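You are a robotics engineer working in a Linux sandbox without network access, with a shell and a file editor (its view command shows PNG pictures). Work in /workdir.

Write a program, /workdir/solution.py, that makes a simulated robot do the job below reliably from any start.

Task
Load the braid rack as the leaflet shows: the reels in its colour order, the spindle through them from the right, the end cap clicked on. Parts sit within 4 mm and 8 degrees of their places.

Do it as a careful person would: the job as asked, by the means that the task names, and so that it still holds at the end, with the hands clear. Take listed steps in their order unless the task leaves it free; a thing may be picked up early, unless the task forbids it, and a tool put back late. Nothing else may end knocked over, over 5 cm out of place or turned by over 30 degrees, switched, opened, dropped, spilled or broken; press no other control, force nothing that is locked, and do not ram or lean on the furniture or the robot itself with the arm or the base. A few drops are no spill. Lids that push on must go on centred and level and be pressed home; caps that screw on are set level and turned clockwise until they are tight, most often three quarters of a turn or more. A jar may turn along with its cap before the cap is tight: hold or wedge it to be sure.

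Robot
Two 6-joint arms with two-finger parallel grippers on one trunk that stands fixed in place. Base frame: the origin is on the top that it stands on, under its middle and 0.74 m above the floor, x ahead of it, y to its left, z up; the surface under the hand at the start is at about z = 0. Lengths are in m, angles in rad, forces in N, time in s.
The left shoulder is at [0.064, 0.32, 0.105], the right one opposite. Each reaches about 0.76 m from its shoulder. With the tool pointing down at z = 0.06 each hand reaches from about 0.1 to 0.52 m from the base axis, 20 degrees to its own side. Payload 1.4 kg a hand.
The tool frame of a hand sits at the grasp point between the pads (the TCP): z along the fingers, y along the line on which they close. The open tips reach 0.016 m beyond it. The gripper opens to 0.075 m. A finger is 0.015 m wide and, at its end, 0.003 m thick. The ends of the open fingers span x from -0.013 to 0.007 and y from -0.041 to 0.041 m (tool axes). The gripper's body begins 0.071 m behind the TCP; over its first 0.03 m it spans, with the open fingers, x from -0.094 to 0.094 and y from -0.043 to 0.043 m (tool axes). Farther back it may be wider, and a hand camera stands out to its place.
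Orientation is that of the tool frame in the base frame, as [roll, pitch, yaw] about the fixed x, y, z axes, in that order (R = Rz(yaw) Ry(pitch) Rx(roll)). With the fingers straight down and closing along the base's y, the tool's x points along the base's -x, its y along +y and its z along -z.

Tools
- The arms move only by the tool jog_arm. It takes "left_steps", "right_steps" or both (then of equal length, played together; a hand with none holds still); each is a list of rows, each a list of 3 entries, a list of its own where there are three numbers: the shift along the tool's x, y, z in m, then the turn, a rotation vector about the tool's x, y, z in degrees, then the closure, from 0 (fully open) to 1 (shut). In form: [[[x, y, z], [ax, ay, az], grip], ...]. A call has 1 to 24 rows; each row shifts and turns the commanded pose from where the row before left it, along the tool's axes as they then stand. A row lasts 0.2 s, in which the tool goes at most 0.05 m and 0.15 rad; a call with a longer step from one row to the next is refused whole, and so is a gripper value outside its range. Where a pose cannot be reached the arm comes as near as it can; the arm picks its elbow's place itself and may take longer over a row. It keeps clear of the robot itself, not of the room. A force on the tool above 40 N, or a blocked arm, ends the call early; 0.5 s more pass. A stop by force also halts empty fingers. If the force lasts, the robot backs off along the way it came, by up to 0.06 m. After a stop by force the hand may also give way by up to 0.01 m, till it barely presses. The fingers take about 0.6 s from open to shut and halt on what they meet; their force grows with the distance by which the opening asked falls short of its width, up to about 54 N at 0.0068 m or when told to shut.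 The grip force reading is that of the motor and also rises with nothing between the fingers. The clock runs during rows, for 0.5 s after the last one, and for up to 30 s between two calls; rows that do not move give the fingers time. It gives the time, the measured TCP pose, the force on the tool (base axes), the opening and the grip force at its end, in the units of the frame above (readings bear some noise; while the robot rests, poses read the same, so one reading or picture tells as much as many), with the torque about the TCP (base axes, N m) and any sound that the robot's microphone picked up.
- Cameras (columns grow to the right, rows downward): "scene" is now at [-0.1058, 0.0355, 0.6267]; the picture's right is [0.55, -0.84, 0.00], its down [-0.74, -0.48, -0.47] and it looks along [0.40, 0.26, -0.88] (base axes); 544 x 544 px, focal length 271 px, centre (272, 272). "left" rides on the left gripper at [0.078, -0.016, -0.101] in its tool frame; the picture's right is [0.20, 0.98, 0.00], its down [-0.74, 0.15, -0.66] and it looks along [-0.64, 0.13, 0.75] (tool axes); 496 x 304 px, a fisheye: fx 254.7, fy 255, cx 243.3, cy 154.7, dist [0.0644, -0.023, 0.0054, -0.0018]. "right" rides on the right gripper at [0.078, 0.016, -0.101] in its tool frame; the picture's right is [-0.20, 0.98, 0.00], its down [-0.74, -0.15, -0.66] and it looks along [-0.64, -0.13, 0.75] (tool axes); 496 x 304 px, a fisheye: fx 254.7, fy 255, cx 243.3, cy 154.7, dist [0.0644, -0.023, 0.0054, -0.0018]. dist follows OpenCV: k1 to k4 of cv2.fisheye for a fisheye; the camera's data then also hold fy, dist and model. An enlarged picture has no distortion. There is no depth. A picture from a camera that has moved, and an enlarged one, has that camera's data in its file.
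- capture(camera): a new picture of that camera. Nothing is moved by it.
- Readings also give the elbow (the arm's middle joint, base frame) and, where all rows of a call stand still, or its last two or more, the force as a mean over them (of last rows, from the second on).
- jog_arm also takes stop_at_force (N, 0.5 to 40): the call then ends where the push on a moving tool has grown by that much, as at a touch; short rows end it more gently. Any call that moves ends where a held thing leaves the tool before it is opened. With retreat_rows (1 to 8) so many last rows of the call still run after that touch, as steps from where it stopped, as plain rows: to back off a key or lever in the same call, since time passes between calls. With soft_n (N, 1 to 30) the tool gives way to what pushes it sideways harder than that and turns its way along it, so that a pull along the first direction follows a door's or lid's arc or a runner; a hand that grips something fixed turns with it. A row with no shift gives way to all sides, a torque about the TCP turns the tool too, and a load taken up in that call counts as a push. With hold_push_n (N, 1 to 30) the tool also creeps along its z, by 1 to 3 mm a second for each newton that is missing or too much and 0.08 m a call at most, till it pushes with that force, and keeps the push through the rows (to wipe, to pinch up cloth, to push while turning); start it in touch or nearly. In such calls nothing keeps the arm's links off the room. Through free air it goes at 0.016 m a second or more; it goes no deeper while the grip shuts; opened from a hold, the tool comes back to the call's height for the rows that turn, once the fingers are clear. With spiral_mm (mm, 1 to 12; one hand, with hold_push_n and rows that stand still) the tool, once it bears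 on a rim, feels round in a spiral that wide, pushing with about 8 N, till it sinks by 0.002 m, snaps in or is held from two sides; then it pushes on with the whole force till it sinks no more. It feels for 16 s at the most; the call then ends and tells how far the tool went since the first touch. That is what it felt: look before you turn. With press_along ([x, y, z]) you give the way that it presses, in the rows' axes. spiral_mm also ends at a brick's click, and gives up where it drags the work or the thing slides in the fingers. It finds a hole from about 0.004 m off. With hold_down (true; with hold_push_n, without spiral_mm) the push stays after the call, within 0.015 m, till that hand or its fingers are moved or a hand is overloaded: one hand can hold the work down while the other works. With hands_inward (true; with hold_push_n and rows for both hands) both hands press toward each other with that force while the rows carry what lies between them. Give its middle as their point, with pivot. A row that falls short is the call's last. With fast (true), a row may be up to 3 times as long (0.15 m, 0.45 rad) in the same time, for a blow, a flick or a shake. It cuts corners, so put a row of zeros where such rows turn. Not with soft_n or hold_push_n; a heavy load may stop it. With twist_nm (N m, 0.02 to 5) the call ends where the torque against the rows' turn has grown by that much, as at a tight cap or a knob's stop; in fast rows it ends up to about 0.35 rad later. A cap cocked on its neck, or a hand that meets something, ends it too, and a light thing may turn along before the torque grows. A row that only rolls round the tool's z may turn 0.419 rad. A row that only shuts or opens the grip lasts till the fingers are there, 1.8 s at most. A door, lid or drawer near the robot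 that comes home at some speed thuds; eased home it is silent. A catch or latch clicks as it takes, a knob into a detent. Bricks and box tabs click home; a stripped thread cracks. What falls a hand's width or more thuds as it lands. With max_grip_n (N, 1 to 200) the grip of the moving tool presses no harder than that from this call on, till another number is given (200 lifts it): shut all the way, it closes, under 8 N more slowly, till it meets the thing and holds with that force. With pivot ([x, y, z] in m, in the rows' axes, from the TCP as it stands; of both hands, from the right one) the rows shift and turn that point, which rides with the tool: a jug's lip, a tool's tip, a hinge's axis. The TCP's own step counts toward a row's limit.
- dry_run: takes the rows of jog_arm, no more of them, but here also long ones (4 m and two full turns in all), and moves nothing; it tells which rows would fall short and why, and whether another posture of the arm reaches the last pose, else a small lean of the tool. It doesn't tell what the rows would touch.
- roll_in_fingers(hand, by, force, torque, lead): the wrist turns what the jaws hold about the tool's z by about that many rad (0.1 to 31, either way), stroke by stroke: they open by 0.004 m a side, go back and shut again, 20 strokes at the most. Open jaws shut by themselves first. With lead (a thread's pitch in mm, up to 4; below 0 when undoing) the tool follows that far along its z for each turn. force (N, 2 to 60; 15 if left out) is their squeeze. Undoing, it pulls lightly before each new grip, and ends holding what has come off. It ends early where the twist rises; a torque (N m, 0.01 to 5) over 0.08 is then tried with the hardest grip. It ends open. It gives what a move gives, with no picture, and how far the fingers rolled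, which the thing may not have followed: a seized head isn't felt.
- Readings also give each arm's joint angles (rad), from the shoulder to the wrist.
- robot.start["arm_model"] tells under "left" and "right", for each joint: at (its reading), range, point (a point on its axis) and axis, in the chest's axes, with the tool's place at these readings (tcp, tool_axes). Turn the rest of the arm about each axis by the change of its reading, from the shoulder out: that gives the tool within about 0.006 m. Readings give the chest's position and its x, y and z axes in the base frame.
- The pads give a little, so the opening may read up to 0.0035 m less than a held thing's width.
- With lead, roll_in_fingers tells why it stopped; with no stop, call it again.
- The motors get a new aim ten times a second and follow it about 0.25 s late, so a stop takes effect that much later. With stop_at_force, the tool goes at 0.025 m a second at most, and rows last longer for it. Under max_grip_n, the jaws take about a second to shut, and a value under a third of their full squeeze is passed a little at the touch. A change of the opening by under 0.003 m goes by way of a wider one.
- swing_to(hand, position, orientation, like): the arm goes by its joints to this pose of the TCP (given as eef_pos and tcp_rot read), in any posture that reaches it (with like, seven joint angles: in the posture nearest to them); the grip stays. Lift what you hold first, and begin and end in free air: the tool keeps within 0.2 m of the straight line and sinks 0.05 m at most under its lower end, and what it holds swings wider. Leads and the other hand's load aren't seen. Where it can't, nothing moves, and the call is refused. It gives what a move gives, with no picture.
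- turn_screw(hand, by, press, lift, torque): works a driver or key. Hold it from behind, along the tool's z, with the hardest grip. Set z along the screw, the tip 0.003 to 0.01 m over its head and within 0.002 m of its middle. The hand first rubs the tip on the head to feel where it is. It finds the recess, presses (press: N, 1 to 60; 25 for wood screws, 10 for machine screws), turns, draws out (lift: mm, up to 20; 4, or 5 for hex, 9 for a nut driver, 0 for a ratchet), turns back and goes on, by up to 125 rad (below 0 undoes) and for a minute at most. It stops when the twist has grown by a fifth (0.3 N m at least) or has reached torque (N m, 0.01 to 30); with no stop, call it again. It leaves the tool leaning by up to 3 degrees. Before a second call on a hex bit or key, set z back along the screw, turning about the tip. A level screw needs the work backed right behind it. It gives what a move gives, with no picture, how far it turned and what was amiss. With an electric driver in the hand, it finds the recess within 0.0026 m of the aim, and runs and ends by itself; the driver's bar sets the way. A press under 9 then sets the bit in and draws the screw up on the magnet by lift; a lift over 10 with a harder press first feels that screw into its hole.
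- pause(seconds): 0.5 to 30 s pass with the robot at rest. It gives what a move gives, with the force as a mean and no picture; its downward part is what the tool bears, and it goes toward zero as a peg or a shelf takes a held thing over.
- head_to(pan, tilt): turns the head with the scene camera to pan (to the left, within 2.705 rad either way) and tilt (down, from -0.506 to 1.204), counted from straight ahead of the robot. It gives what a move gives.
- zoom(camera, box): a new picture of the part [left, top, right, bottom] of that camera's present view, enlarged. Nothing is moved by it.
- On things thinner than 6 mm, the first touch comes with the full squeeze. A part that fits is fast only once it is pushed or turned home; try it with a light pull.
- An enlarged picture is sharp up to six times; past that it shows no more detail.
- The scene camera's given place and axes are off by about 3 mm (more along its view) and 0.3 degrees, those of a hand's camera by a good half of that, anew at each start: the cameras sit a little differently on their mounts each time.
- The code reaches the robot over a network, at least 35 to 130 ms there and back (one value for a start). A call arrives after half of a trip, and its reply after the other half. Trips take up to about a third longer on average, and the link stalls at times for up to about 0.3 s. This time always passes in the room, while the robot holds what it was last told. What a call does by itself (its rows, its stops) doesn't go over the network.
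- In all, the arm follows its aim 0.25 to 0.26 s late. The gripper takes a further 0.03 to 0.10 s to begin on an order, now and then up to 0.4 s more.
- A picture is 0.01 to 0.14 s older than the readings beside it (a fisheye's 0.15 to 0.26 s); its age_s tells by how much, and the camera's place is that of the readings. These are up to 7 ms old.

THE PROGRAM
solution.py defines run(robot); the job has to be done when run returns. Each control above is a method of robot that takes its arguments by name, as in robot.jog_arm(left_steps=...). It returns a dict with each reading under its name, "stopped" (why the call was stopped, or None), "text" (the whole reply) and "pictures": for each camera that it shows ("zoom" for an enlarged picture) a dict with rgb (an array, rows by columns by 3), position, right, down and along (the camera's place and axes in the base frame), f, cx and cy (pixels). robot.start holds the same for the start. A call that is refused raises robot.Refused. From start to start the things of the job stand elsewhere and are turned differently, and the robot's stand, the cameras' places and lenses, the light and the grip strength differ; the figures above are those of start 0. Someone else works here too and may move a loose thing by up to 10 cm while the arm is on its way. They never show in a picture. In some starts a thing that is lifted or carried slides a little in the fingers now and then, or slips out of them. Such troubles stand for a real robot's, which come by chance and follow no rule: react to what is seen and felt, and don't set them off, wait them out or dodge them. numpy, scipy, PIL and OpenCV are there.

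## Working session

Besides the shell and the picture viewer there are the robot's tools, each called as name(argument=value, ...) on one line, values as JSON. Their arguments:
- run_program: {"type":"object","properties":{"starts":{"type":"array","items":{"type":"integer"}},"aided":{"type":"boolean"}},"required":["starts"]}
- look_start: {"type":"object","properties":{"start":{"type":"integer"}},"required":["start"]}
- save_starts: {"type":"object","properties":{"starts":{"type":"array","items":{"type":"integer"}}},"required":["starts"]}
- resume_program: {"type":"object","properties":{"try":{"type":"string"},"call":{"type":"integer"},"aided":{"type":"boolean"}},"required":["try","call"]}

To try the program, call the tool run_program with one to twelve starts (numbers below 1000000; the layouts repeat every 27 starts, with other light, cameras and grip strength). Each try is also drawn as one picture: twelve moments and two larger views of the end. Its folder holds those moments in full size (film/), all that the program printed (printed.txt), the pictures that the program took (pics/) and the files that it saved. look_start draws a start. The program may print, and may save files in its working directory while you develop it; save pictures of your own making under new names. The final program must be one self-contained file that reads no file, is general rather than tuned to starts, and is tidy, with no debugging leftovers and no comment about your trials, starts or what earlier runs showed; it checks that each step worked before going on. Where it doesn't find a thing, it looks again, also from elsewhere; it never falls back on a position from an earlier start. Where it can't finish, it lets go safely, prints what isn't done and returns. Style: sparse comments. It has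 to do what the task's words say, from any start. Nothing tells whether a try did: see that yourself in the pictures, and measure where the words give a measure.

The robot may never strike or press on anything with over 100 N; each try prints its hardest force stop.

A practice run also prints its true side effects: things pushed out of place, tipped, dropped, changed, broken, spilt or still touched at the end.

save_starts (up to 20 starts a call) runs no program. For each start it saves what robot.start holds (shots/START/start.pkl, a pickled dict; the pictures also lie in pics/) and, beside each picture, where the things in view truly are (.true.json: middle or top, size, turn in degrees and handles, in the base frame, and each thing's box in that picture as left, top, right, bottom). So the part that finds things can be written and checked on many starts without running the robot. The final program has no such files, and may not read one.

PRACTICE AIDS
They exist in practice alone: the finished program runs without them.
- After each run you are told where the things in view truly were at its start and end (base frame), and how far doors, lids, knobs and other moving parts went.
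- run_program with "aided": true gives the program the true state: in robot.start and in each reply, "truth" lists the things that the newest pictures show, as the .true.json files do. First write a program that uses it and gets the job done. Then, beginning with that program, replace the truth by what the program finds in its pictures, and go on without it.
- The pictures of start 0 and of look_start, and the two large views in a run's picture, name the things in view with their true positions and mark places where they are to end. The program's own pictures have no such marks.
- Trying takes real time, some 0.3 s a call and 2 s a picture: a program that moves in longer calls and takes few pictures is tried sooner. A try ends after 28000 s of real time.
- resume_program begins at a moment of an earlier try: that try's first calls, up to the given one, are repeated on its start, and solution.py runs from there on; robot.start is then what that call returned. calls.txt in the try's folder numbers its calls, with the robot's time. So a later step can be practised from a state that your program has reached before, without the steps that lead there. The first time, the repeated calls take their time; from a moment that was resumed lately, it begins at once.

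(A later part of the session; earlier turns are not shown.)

```bash
cd /workdir; ls dev; cat dev/build.sh; cat dev/p1_geom.py
```

```text
base0.py
base1.py
build.sh
cal1.pkl
cal1.py
cal2.py
cal3.py
cal3_1.pkl
cal3_2.pkl
cal3_3.pkl
cal4.py
e1.py
e2.py
e3.py
e4.py
e5.py
fr1.py
geo_cb.py
geo_f.py
geo_f2.py
geo_parts.py
geo_rack.py
geo_s.py
lg.sh
p1_geom.py
p2_vision.py
p3_arm.py
p4_find.py
p5_job.py
p9_debug.py
pts.py
rackT.pkl
t_k.py
t_reach.py
t_reach2.py
t_sc.py
util.py
x1.py
x2.py
x3.py
x4.py
x5.py
x6.py
x7.py
x8.py
x9.py
#!/bin/sh
cd /workdir/dev && cat p1_geom.py p2_vision.py p3_arm.py p4_find.py p5_job.py "$@" > ../solution.py && python3 -m py_compile ../solution.py && wc -l ../solution.py
"""Loads the braid rack: reels in the leaflet's order, spindle from the right, end cap from the left."""
import itertools
import re

import cv2
import numpy as np
from scipy import ndimage
from scipy.linalg import block_diag
from scipy.spatial import ConvexHull
from scipy.spatial.transform import Rotation

MM = 0.001
DEG = np.pi / 180
EX, EY, EZ = np.eye(3)


# ---------------------------------------------------------------- frames

def unit(v):
    return v / (np.linalg.norm(v, axis=-1, keepdims=True) + 1e-12)


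def rot(v):
    return cv2.Rodrigues(np.asarray(v, float))[0]


def rotvec(R):
    return Rotation.from_matrix(R).as_rotvec()


def frame(p=(0, 0, 0), R=None):
    T = np.eye(4)
    T[:3, 3] = p
    if R is not None:
        T[:3, :3] = R
    return T


def inv(T):
    return frame(-T[:3, :3].T @ T[:3, 3], T[:3, :3].T)


def apply(T, P):
    return np.asarray(P) @ T[:3, :3].T + T[:3, 3]


def shifted(T, d):
    return frame(T[:3, 3] + d, T[:3, :3])


def nudged(T, x):
    """T moved by a shift and a rotation vector given in its own axes."""
    return T @ frame(x[:3], rot(x[3:]))


def offset(A, B):
    D = inv(A) @ B
    return np.r_[D[:3, 3], rotvec(D[:3, :3])]


def axis_frame(p, axis, up=EZ):
    """Frame with y along the axis and z as near to up as can be."""
    y = unit(np.asarray(axis, float))
    x = np.cross(y, up)
    x = unit(x if np.linalg.norm(x) > 0.05 else np.cross(y, EY))
    return frame(p, np.c_[x, y, np.cross(x, y)])


def spread(shift_mm, turn_deg):
    """Covariance of a pose, in its own axes."""
    return np.diag(np.square(np.r_[np.ones(3) * shift_mm * MM, np.ones(3) * turn_deg * DEG]))


# ---------------------------------------------------------------- shapes

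class Shape:
    """Edges to look for and convex solids that hide them; lengths are given in mm."""

    def __init__(self):
        self.creases = np.zeros((0, 13))
        self.barrels = []
        self.solids = []

    def solid(self, corners):
        planes = ConvexHull(np.asarray(corners, float) * MM).equations
        self.solids.append(np.unique(planes.round(6), axis=0))

    def crease(self, P, tangent, n1, n2, radius=0.0):
        parts = [np.broadcast_to(a, P.shape) for a in (P * MM, tangent, n1, n2)]
        self.creases = np.r_[self.creases, np.c_[(*parts, np.full(len(P), radius * MM))]]

    def line(self, a, b, n1, n2, radius=0.0, count=None):
        a, b = np.array(a, float), np.array(b, float)
        n = count or max(1, round(np.linalg.norm(b - a) / 4))
        s = (np.arange(n)[:, None] + 0.5) / n
        self.crease(a + s * (b - a), unit(b - a), unit(np.array(n1, float)), unit(np.array(n2, float)), radius)

    def box(self, xs, ys, zs, radius=0.0, upright=True):
        """A box that stands on something: its top and upright edges."""
        self.solid(list(itertools.product(xs, ys, zs)))
        x0, x1, y0, y1 = min(xs) + radius, max(xs) - radius, min(ys) + radius, max(ys) - radius
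        top = zs[1] - radius
        for x, n in ((x0, -EX), (x1, EX)):
            self.line((x, y0, top), (x, y1, top), n, EZ, radius)
        for y, n in ((y0, -EY), (y1, EY)):
            self.line((x0, y, top), (x1, y, top), n, EZ, radius)
            for x, m in ((x0, -EX), (x1, EX)) if upright else ():
                self.line((x, y, zs[0] + 2), (x, y, top), n, m, radius)

    def ring(self, y, r, n1, n2, count=32, centre=(0, 0, 0)):
        """A circle about y; n1 and n2 are the (radial, axial) normals of the faces that meet in it."""
        a = (np.arange(count) + 0.5) * 2 * np.pi / count
        out = np.c_[np.cos(a), 0 * a, np.sin(a)]
        self.crease(out * r + EY * y + centre, np.cross(out, EY),
                    unit(out * n1[0] + EY * n1[1]), unit(out * n2[0] + EY * n2[1]))

    def barrel(self, ys, rs, count=0):
        """A cylinder or cone about y, with so many points on each of its two outlines."""
        a = np.arange(16) * np.pi / 8
        self.solid([(r * np.cos(t), y, r * np.sin(t)) for y, r in zip(ys, rs) for t in a])
        if count:
            s = (np.arange(count) + 0.5) / count
            self.barrels.append((np.interp(s, (0, 1), ys) * MM, np.interp(s, (0, 1), rs) * MM,
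                                 (rs[1] - rs[0]) / (ys[1] - ys[0])))

    def edges(self, eye):
        """Points and tangents of the edges that face an eye, and which of them face it at all."""
        P, tangent, n1, n2, radius = np.split(self.creases, (3, 6, 9, 12), axis=1)
        sight = unit(eye - P)
        f1, f2 = (n1 * sight).sum(1), (n2 * sight).sum(1)
        side = unit(np.cross(tangent, sight))
        side *= np.sign((side * (n1 + n2)).sum(1))[:, None]
        P = P + radius * np.where((f1 * f2 < 0)[:, None], side, unit(n1 + n2))
        points, tangents, facing = [P], [tangent], [np.maximum(f1, f2) > 0.03]
        far = np.hypot(eye[0], eye[2]) + 1e-9
        for y, r, slope in self.barrels:
            c = (r + slope * (eye[1] - y)) / far
            for sign in (-1, 1):
                a = np.arctan2(eye[2], eye[0]) + sign * np.arccos(np.clip(c, -1, 1))
                out = np.c_[np.cos(a), 0 * a, np.sin(a)]
                points.append(out * r[:, None] + EY * y[:, None])
                tangents.append(unit(EY + slope * out))
                facing.append(np.abs(c) < 0.98)
        return np.vstack(points), np.vstack(tangents), np.hstack(facing)

    def hides(self, eye, P, margin=-0.3 * MM):
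        """Which points lie behind the solids, these being grown by the margin."""
        hidden = np.zeros(len(P), bool)
        for planes in self.solids:
            a = planes[:, :3] @ eye + planes[:, 3] - margin
            b = (P - eye) @ planes[:, :3].T
            t = -a / np.where(np.abs(b) < 1e-12, 1e-12, b)
            enter = np.where(b < 0, t, 0).max(1).clip(0)
            leave = np.where(b >= 0, t, 1).min(1).clip(None, 1)
            hidden |= enter < leave
        return hidden

    def distance(self, P):
        return min((P @ planes[:, :3].T + planes[:, 3]).max(1).min() for planes in self.solids)

    def corners(self):
        """The corners of a box round the shape."""
        P = self.creases[:, :3]
        return np.array(list(itertools.product(*zip(P.min(0), P.max(0)))))


# Parts have their axis along y; the rack's origin is under its middle, the others' at their middles.
RACK_HALF, RACK_INSIDE, POCKET_PITCH = 90 * MM, 76 * MM, 31 * MM
HOLE_HEIGHT, SEAT_HEIGHT = 46.6 * MM, 45.2 * MM
REEL_RADIUS, REEL_HALF = 26.5 * MM, 13 * MM
SPINDLE_HALF, KNOB_LENGTH, CAP_HALF = 109 * MM, 24 * MM, 12 * MM
SPINDLE_HOME, CAP_HOME = SPINDLE_HALF - KNOB_LENGTH - RACK_HALF, 103 * MM


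def rack_shape():
    s = Shape()
    s.box((-45.3, 45.3), (-90, 90), (0, 15), 0.8)
    s.box((-42.6, -37.5), (-76, 76), (15, 24), 0.5, upright=False)
    for k in (-1, 1):
        s.box((-26, 26), (k * 76, k * 90), (15, 68), 0.8)
        for y, n in ((90, k), (76, -k)):
            s.ring(k * y, 4.5, (0, n), (0, n), 16, (0, 0, HOLE_HEIGHT / MM))
        s.box((k * 16, k * 24), (-76, 76), (15, 24), upright=False)
        s.box((k * 45.8, k * 56.1), (-20, 20), (0, 6.7), 0.8, upright=False)
        s.box((-20, 20), (k * 90.6, k * 101.1), (0, 6.7), 0.8, upright=False)
    for y in np.arange(-1.5, 2) * POCKET_PITCH / MM:
        s.solid([(x, y + d, z) for x in (-24, 24) for d, z in ((-1.5, 15), (1.5, 15), (-1.5, 31), (1.5, 31), (0, 35))])
        s.line((-24, y, 35.1), (24, y, 35.1), (0, 1, 1), (0, -1, 1))
    return s


def reel_shape():
    s = Shape()
    for k in (-1, 1):
        s.ring(k * 12.9, 26.5, (1, 0), (0, k), 48)
        s.ring(k * 11.45, 26.5, (1, 0), (0, -k), 48)
        s.ring(k * 12.9, 7, (0, k), (0, k), 16)
        s.barrel((k * 11.45, k * 12.9), (26.5, 26.5))
    s.barrel((-11.45, 11.45), (24.9, 24.9), 6)
    return s


def cap_shape():
    s = Shape()
    s.barrel((-12, -11), (11, 12))
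    s.barrel((-11, 9), (12, 12), 10)
    s.barrel((9, 12), (12, 9), 2)
    s.ring(-12, 5.2, (0, -1), (0, -1), 12)
    s.ring(-12, 11, (0, -1), (1, -1))
    s.ring(-11, 12, (1, 0), (1, -1))
    s.ring(9, 12, (1, 0), (1, 1))
    s.ring(12, 9, (0, 1), (1, 1))
    return s


def spindle_shape():
    s = Shape()
    s.barrel((-109, -106), (8, 12), 2)
    s.barrel((-106, -86.7), (12, 12), 8)
    s.barrel((-86.7, -85.2), (12, 10.6))
    s.barrel((-85.2, 106.5), (3.95, 3.95), 40)
    s.barrel((106.5, 109), (3.95, 2.4), 2)
    s.ring(-109, 8, (0, -1), (3, -4), 12)
    s.ring(-106, 12, (1, 0), (3, -4), 36)
    s.ring(-86.7, 12, (1, 0), (1, 1), 36)
    s.ring(106.5, 3.95, (1, 0), (5, 3), 28)
    s.ring(109, 2.4, (0, 1), (5, 3), 8)
    return s


def hand_shape(gap):
    """The fingers and the gripper's body, in the tool frame."""
    s = Shape()
    for k in (-1, 1):
        def at(x, thick, z):
            return x, k * (gap / MM / 2 + thick), z
        out = k * EY
        s.line(at(-8, 0, 14), at(-42.5, 1.3, -28), -out, (-1, 0, 1), count=14)
        s.line(at(-4.4, 0, 16), at(5.2, 0, 16), -out, EZ, count=3)
        s.line(at(6.7, 0.5, 16), at(6.7, 2.5, 16), EZ, EX, count=2)
        s.line(at(6.7, 3.1, 14), at(7, 7.5, -11.3), out, EX, count=10)
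        s.line(at(7, 7.5, -11.3), at(7.3, 23.4, -50), out, EX, count=12)
        knee = [at(6.7, 1, -11.3), at(6.7, 7.2, -11.3), at(-28, 1.2, -11.3), at(-28, 3, -11.3)]
        s.solid(knee + [at(x, t, 15.7) for x in (-5.9, 6.4) for t in (0.3, 2.5)])
        s.solid(knee + [at(x, t, -64) for x in (-70, 7) for t in (2, 24)] + [at(7, 23, -50)])
    s.solid(list(itertools.product((-94, 12), (-48, 48), (-140, -63))))
    return s


RACK, REEL, CAP, SPINDLE = rack_shape(), reel_shape(), cap_shape(), spindle_shape()
```

```bash
cd /workdir; cat dev/p2_vision.py; cat dev/p3_arm.py
```

```text
# ---------------------------------------------------------------- fitting shapes to pictures

class View:
    """A picture without distortion, its camera's pose and the things that stand in the way."""

    def __init__(self, picture, source='scene'):
        self.source = source
        self.f, self.centre = picture['f'], np.array([picture['cx'], picture['cy']]) - 0.5
        axes = np.c_[picture['right'], picture['down'], picture['along']]
        self.pose = frame(picture['position'], Rotation.from_matrix(axes).as_matrix())
        self.rgb = np.asarray(picture['rgb'])
        self.size = len(self.rgb)
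        self.smooth = cv2.GaussianBlur(self.rgb.astype(np.float32), (0, 0), 0.7)
        self.screens = []
        self._maps = None

    def pixel(self, X):
        C = apply(inv(self.pose), X)
        return self.centre + self.f * C[..., :2] / np.maximum(C[..., 2:], 1e-3)

    def ray(self, uv):
        d = (np.asarray(uv, float) - self.centre) / self.f
        return unit(np.concatenate([d, np.ones_like(d[..., :1])], -1) @ self.pose[:3, :3].T)

    def on_level(self, uv, z):
        d = self.ray(uv)
        return self.pose[:3, 3] + d * (z - self.pose[2, 3]) / d[..., 2:]

    def sample(self, uv, image=None):
        uv = uv.astype(np.float32)
        return cv2.remap(self.smooth if image is None else image, uv[..., 0], uv[..., 1], cv2.INTER_LINEAR,
                         borderMode=cv2.BORDER_REPLICATE)

    def outline(self, shape, T, border=4):
        """The shape's edge points that show: their places in its frame, pixels, normals and numbers."""
        eye = apply(inv(T), self.pose[:3, 3])
        P, tangent, seen = shape.edges(eye)
        X = apply(T, P)
        uv = self.pixel(X)
        along = self.pixel(apply(T, P + tangent * 1e-4)) - uv
        depth = (X - self.pose[:3, 3]) @ self.pose[:3, 2]
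        seen &= (uv.min(1) > border) & (uv.max(1) < self.size - 1 - border) & (depth > 0.02)
        seen &= np.linalg.norm(along, axis=1) * depth > 0.15e-4 * self.f
        k = np.flatnonzero(seen)
        k = k[~shape.hides(eye, P[k])]
        for other, pose, margin in self.screens:
            if other is not shape or np.abs(offset(pose, T)[:3]).max() > 12 * MM:
                back = inv(pose)
                k = k[~other.hides(apply(back, self.pose[:3, 3]), apply(back, X[k]), margin)]
        return P[k], uv[k], unit(along[k]) @ [[0, 1], [-1, 0]], k

    def nearest_edges(self, uv, normal, reach):
        """For each point, the distance along its normal to the likeliest edge, and that edge's strength."""
        steps = np.arange(-int(reach) - 3, int(reach) + 4)
        line = uv[:, None] + steps[:, None] * normal[:, None]
        side = (normal @ [[0, 1], [-1, 0]])[:, None]
        profile = sum(self.sample(line + s * side) for s in (-3, -1.5, 0, 1.5, 3)) / 5
        level = ndimage.uniform_filter1d(profile.mean(2), 7, axis=1)[:, 1:-1]
        g = contrast(profile[:, 2:] - profile[:, :-2], level)
        left, mid, right = g[:, :-2], g[:, 1:-1], g[:, 2:]
        at = steps[2:-2] + 0.5 * (right - left) / np.maximum(2 * mid - left - right, 1e-6)
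        strength = mid ** 2 / (mid ** 2 + 0.07 ** 2)
        merit = np.where((mid >= left) & (mid > right), strength * np.sqrt(mid) * np.exp(-(at / reach) ** 2), 0)
        best = (np.arange(len(uv)), merit.argmax(1))
        found = merit[best] > 0
        return np.where(found, at[best], 0), np.where(found, strength[best], 0)

    def edge_maps(self):
        """Blurred edge strength at half size, for eight directions."""
        if self._maps is None:
            half = cv2.resize(self.smooth, None, fx=0.5, fy=0.5, interpolation=cv2.INTER_AREA)
            gx, gy = (cv2.Sobel(half, cv2.CV_32F, *d) / 4 for d in ((1, 0), (0, 1)))
            level = cv2.blur(half.mean(2), (5, 5))
            g = np.array([contrast(gx * np.cos(a) + gy * np.sin(a), level) for a in np.arange(8) * np.pi / 8])
            top = g.max(0)
            g = top ** 2 / (top ** 2 + 0.15 ** 2) * (g / (top + 1e-6)) ** 6
            self._maps = [cv2.GaussianBlur(m, (0, 0), 1.2) - 0.7 * cv2.GaussianBlur(m, (0, 0), 6) for m in g]
        return self._maps

    def best_shifts(self, uv, normal, reach, count):
        """The shifts in pixels that lay an outline best on the picture's edges, with their merit."""
        r = int(reach / 2) + 1
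        maps = [np.pad(m, r + 1) for m in self.edge_maps()]
        bins = np.round(np.arctan2(normal[:, 1], normal[:, 0]) * 8 / np.pi).astype(int) % 8
        total = np.zeros((2 * r + 1, 2 * r + 1))
        for (u, v), b in zip(np.round((uv - 0.5) / 2).astype(int) + 1, bins):
            total += maps[b][v:v + 2 * r + 1, u:u + 2 * r + 1]
        peaks = np.argwhere(total == ndimage.maximum_filter(total, 5))
        peaks = sorted(peaks, key=lambda p: -total[tuple(p)])[:count]
        return [(total[tuple(p)] / np.sqrt(len(uv) + 20), 2.0 * (p[::-1] - r)) for p in peaks]


def contrast(step, level):
    grey = step.mean(-1, keepdims=True)
    return np.sqrt(grey[..., 0] ** 2 + 2 * np.square(step - grey).sum(-1)) / (level + 40)


class Fit:
    """A shape's pose as pictures show it; support counts the edge points that were found where they belong."""

    def __init__(self, pose, info=np.zeros((6, 6)), support=0.0, points=0, surprise=0.0):
        self.pose, self.info, self.support, self.surprise = pose, info, support, surprise
        self.share = support / max(points, 1)
        self.merit = support * self.share * (1 - min(surprise / 200, 0.5))


def edge_equations(view, shape, T, reach):
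    P, uv, normal, _ = view.outline(shape, T)
    if len(P) == 0:
        return np.zeros((0, 6)), np.zeros(0), np.zeros(0)
    gap, strength = view.nearest_edges(uv, normal, reach)
    M = inv(view.pose) @ T
    C = apply(M, P)
    g = np.c_[normal, -(normal * C[:, :2]).sum(1) / C[:, 2]] * view.f / C[:, 2:] @ M[:3, :3]
    return np.c_[g, np.cross(P, g)], gap, strength


def refine(shape, views, T, guess, doubt, reaches=(8, 6, 4, 3, 2.5, 2.5)):
    """Moves a pose from T till the shape's edges lie on the pictures'; doubt is the guess's covariance."""
    trust = np.linalg.inv(doubt)
    for reach in reaches:
        J, gap, strength = (np.concatenate(a) for a in zip(*(edge_equations(v, shape, T, reach) for v in views)))
        pull, x, width = offset(T, guess), np.zeros(6), max(0.3 * reach, 0.7)
        for _ in range(4):
            w = strength / (1 + ((gap - J @ x) / width) ** 2) ** 2 / (2 * width) ** 2
            info = J.T @ (J * w[:, None])
            x = np.linalg.solve(info + trust, J.T @ (w * gap) + trust @ pull)
        T = nudged(T, x)
    support = (strength * np.exp(-0.5 * (gap - J @ x) ** 2)).sum()
    return Fit(T, info, support, len(gap), offset(guess, T) @ trust @ offset(guess, T))


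def search(shape, views, guesses, doubt, samples=12, keep=4, kicks=4):
    """The best fit within the doubt of any of the guesses."""
    view, rng, trials = views[0], np.random.default_rng(0), []
    eye, root = view.pose[:3, 3], np.linalg.cholesky(doubt)
    for guess in guesses:
        far = np.linalg.norm(guess[:3, 3] - eye)
        reach = min(4 + 3 * np.sqrt(np.linalg.eigvalsh(doubt[:3, :3])[-1]) * view.f / far, 0.4 * view.size)
        for k in range(samples):
            T = nudged(guess, root @ rng.normal(size=6) * (k > 0))
            T[:3, 3] = eye + unit(guess[:3, 3] - eye) * np.linalg.norm(T[:3, 3] - eye)
            _, uv, normal, _ = view.outline(shape, T)
            for merit, shift in view.best_shifts(uv, normal, reach, 2) if len(uv) >= 12 else ():
                middle = uv.mean(0)
                trials.append((merit, shifted(T, (view.ray(middle + shift) - view.ray(middle)) * far), guess))
    trials = sorted(trials, key=lambda t: -t[0])[:keep] + [(0, guesses[0], guesses[0])]
    best, guess = max(((refine(shape, views, T, g, doubt), g) for _, T, g in trials), key=lambda f: f[0].merit)
    for _ in range(kicks):
        loose = np.linalg.cholesky(np.linalg.inv(best.info / (best.support + 1) + np.linalg.inv(doubt)))
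        fit = refine(shape, views, nudged(best.pose, loose @ rng.normal(size=6)), guess, doubt, (6, 4, 3, 2.5, 2.5))
        best = max(best, fit, key=lambda f: f.merit)
    return best


# ---------------------------------------------------------------- arms

PAD = np.array([-2.5, 0, 9]) * MM


class Trouble(Exception):
    """A step that did not work."""


class Arm:
    """An arm whose poses are true ones: what its readings are off by is learnt from its camera."""

    # Errors of the joints' zeros, of their play, of the camera's mount, of the arm's foot and of the held part.
    OFFSET, PLAY, MOUNT, FOOT, HOLD = (slice(k, k + 6) for k in range(0, 30, 6))
    PLAY_SIZE = 0.22 * DEG
    BACKLASH = np.array([0.05, 0, 0, 0.1, 0.2, 0.28]) * DEG
    STIFFNESS = np.array([250, 250, 250, 17.5, 15, 10])

    def __init__(self, robot, side):
        self.robot, self.side, start = robot, side, robot.start
        model = start['arm_model'][side]
        chest = frame(start['chest position'], np.transpose(start['chest axes']))
        self.real = np.linalg.norm(model['axis'], axis=1) > 0.5
        self.at, self.limits = np.array(model['at'])[self.real], np.array(model['range'])[self.real].T
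        self.pivots = apply(chest, model['point'])[self.real]
        self.axes = unit(model['axis'] @ chest[:3, :3].T)[self.real]
        self.home = chest @ frame(model['tcp'], Rotation.from_matrix(np.transpose(model['tool_axes'])).as_matrix())
        self.errors = np.zeros(30)
        self.doubt = block_diag(np.eye(6) * (2 * DEG) ** 2, np.eye(6) * self.PLAY_SIZE ** 2,
                                spread(1.8, 0.2), spread(6, 0.6), spread(0, 0))
        self.q, self.slack, self.grip, self.hold = self.at, np.zeros(6), 0.0, np.eye(4)
        self.take(start)
        self.command = self.read
        self.lens = start['pictures'][side]
        self.mount = inv(self.read) @ View(self.lens).pose

    def take(self, reply):
        q = np.array(reply[self.side + '_joint angles'])[self.real]
        travel = np.abs(q - self.q)
        kept = np.ones(30)
        kept[self.PLAY] = np.exp(-travel / 0.05)
        fresh = (1 - kept ** 2) * self.PLAY_SIZE ** 2
        fresh[self.OFFSET] = (0.4 * DEG) ** 2 * travel.max()
        self.errors, self.doubt = self.errors * kept, self.doubt * np.outer(kept, kept) + np.diag(fresh)
        self.slack = np.clip(self.slack - (q - self.q), -self.BACKLASH, self.BACKLASH)
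        self.q, self.reply = q, reply
        self.read = frame(reply[self.side + '_eef_pos'],
                          Rotation.from_euler('xyz', reply[self.side + '_tcp_rot']).as_matrix())
        self.rounding = inv(self.forward(q)[0]) @ self.read
        self.gap, self.force = reply[self.side + '_finger_gap'], np.array(reply[self.side + '_wrist_force'])

    def forward(self, q):
        """The tool's pose at these joint angles, and its Jacobian."""
        T, lines = np.eye(4), []
        for pivot, axis, angle in zip(self.pivots, self.axes, q - self.at):
            lines.append((apply(T, pivot), T[:3, :3] @ axis))
            R = rot(axis * angle)
            T = T @ frame(pivot - R @ pivot, R)
        T = T @ self.home
        pivots, axes = np.swapaxes(lines, 0, 1)
        return T, np.c_[np.cross(axes, T[:3, 3] - pivots), axes].T

    def true_pose(self, q, errors=None):
        errors = self.errors if errors is None else errors
        q = q + errors[self.OFFSET] + errors[self.PLAY] + self.slack
        return nudged(np.eye(4), errors[self.FOOT]) @ self.forward(q)[0]

    def solve(self, goal):
        """The joint readings for a true pose, and how far they stay from their limits (below 0: out of reach)."""
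        goal = inv(nudged(np.eye(4), self.errors[self.FOOT])) @ goal
        bearing = [np.arctan2(*(T[1::-1, 3] - self.pivots[0, 1::-1])) for T in (goal, self.home)]
        q = np.r_[self.at[0] + (bearing[0] - bearing[1]) * self.axes[0, 2], self.at[1:5], 0]
        for _ in range(40):
            T, J = self.forward(q)
            miss = np.r_[goal[:3, 3] - T[:3, 3], rotvec(goal[:3, :3] @ T[:3, :3].T)]
            if np.abs(miss).max() < 2e-5:
                break
            step = np.linalg.solve(J.T @ J + 1e-5 * np.eye(6), J.T @ miss)
            q = q + step * min(1, 0.5 / np.abs(step).max())
        q = q - self.errors[self.OFFSET] - self.errors[self.PLAY] - self.slack
        return q, min((q - self.limits[0]).min(), (self.limits[1] - q).min()) - 10 * np.abs(miss).max()

    def tool_by(self, errors):
        return self.true_pose(self.q, errors) @ self.rounding

    def camera_by(self, errors):
        return self.tool_by(errors) @ nudged(self.mount, errors[self.MOUNT])

    def part_by(self, errors):
        return self.tool_by(errors) @ nudged(self.hold, errors[self.HOLD])

    tool = property(lambda self: self.tool_by(self.errors))
    camera = property(lambda self: self.camera_by(self.errors))
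    part = property(lambda self: self.part_by(self.errors))

    def carry(self, pose, doubt):
        """Takes it that the hand holds a round part at about this pose; the doubt is that at the pads."""
        self.hold = inv(self.tool) @ axis_frame(pose[:3, 3], pose[:3, 1])
        lever = np.eye(6)
        lever[:3, 3:] = np.cross(np.eye(3), apply(inv(self.hold), PAD))
        self.errors[self.HOLD] = self.doubt[self.HOLD] = self.doubt[:, self.HOLD] = 0
        self.doubt[self.HOLD, self.HOLD] = lever @ doubt @ lever.T

    def tool_for(self, pose):
        """The tool's pose that brings the held part to this one."""
        return pose @ inv(self.hold @ nudged(np.eye(4), self.errors[self.HOLD] * (1, 1, 1, 1, 0, 1)))

    def rows(self, aims, pace):
        """Rows that take the commanded pose through the aims, given as the readings would give them."""
        rows = []
        for aim in aims:
            x = offset(self.command, aim)
            n = int(max(np.linalg.norm(x[:3]) / pace, np.linalg.norm(x[3:]) / min(5 * pace, 0.14))) + 1
            rows += [[(rot(-x[3:] * k / n) @ x[:3] / n).tolist(), (x[3:] / n / DEG).tolist(), self.grip]
                     for k in range(n)]
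            self.command = aim
        return rows

    def play(self, aims, pace=0.035, rest=1, **options):
        """Goes through the aims; tells whether it got to their end."""
        rows = self.rows(aims + [aims[-1]] * rest, pace)
        for k in range(0, len(rows), 24):
            reply = self.robot.jog_arm(**{self.side + '_steps': rows[k:k + 24]}, **options)
            self.take(reply)
            if reply['stopped'] or re.search('short|out of reach', reply['text']):
                self.command = self.read
                return False
        return True

    def aim(self, goal):
        return self.forward(np.clip(self.solve(goal)[0], self.limits[0] + 0.025, self.limits[1] - 0.025))[0]

    def move(self, goal, pace=0.035, **options):
        return self.play([self.aim(goal)], pace, **options)

    def travel(self, goal):
        """Swings over to a far pose by the joints, its height changing evenly."""
        q, z = self.solve(goal)[0], self.tool[2, 3]
        n, aims = int(np.abs(q - self.q).max() / 0.12) + 1, []
        for s in np.arange(1, n + 1) / n:
            T = self.true_pose(self.q + s * (q - self.q))
            T[2, 3] = z + s * (goal[2, 3] - z)
            aims.append(self.aim(T))
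        return self.play(aims, 0.045)

    def miss(self, goal, point=(0, 0, 0)):
        """How far a point that rides on the tool is from where the goal would have it."""
        return apply(goal, point) - apply(self.tool, point)

    def settle(self, goal, within=1 * MM, point=(0, 0, 0), tries=5):
        """Works against the joints' friction till the tool is at the goal."""
        for _ in range(tries):
            x = offset(self.tool, goal)
            if np.linalg.norm(self.miss(goal, point)) < within and np.linalg.norm(x[3:]) < 0.6 * DEG:
                return True
            self.play([nudged(self.command, 0.75 * x)])
        return np.linalg.norm(self.miss(goal, point)) < within

    def nudge(self, shift, point, **options):
        """Shifts a point on the tool by the three big joints alone; the wrist, which has most play, stays put."""
        T, J = self.forward(self.q)
        lever = T[:3, :3] @ point
        step = J[:, :3] @ np.linalg.solve(J[:3, :3] + np.cross(J[3:, :3].T, lever).T, shift)
        return self.play([frame(self.command[:3, 3] + step[:3], rot(step[3:]) @ self.command[:3, :3])], **options)

    def per_newton(self, way, point):
        """The commanded pose, as a function of the force with which the tool is to push at a point from here."""
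        q, command, (T, J) = self.q, self.command, self.forward(self.q)
        give = J.T @ np.r_[way, np.cross(point - self.tool[:3, 3], way)] / self.STIFFNESS
        return lambda force: self.forward(q + force * give)[0] @ inv(T) @ command

    def lag(self, way):
        return way @ (self.command[:3, 3] - self.read[:3, 3])

    def set_grip(self, gap, **options):
        self.grip = float(np.clip(1 - gap / 0.0752, 0, 1))
        self.play([self.command], **options)

    def look(self, points, border=6):
        """An enlarged picture that holds the points, as far as the camera's view does."""
        C = apply(inv(self.camera), points)
        across = np.hypot(C[:, 0], C[:, 1]) + 1e-9
        angle = np.arctan2(across, C[:, 2]).clip(0, 1.2)
        angle *= np.polyval(np.r_[self.lens['dist'][::-1], 1], angle ** 2)
        uv = C[:, :2] * (angle / across)[:, None] * self.lens['f'] + (self.lens['cx'], self.lens['cy'])
        view = zoom(self.robot, self.side, uv, border, self.lens['rgb'].shape)
        view.pose = self.camera
        view.screens = [(hand_shape(self.gap), self.tool, 1.5 * MM)]
        return view

    def observe(self, view, shape, place, least=0.5):
        """Kalman step: a thing whose pose is place(errors) is sought in a view, and the errors are corrected."""
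        own, pose, now = view.source == self.side, place(self.errors), self.camera

        def seeming(errors):
            return now @ inv(self.camera_by(errors)) @ place(errors) if own else place(errors)
        if own:
            view.pose, view.screens[0] = now, (view.screens[0][0], self.tool, 1.5 * MM)
        H = np.transpose([offset(pose, seeming(self.errors + d)) / 1e-5 for d in np.eye(30) * 1e-5])
        doubt = H @ self.doubt @ H.T + spread(0.25, 0.15)
        rough = np.sqrt(np.trace(doubt[3:, 3:])) > 2 * DEG
        fit = search(shape, [view], [pose], doubt, *((60, 10, 10) if rough else (8, 3, 3)))
        if fit.share < least or fit.support < 15:
            return False
        gain = self.doubt @ H.T
        self.errors = self.errors + gain @ np.linalg.solve(doubt, offset(pose, fit.pose))
        self.doubt = self.doubt - gain @ fit.info @ np.linalg.inv(np.eye(6) + doubt @ fit.info) @ gain.T
        self.doubt = (self.doubt + self.doubt.T) / 2
        if own:
            view.pose, view.screens[0] = self.camera, (view.screens[0][0], self.tool, 1.5 * MM)
        return True


def zoom(robot, camera, uv, border, shape):
    """The enlarged square of a camera's view that holds the pixels."""
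    size = np.array(shape[1::-1])
    low, high = uv.min(0).clip(0, size), uv.max(0).clip(0, size)
    half = np.clip((high - low).max() / 2 + border, size.max() / 12, size.min() / 2)
    middle = np.clip((low + high) / 2, half, size - half)
    box = np.r_[middle - half, middle + half].round().astype(int).tolist()
    return View(robot.zoom(camera=camera, box=box)['pictures']['zoom'], camera)
```

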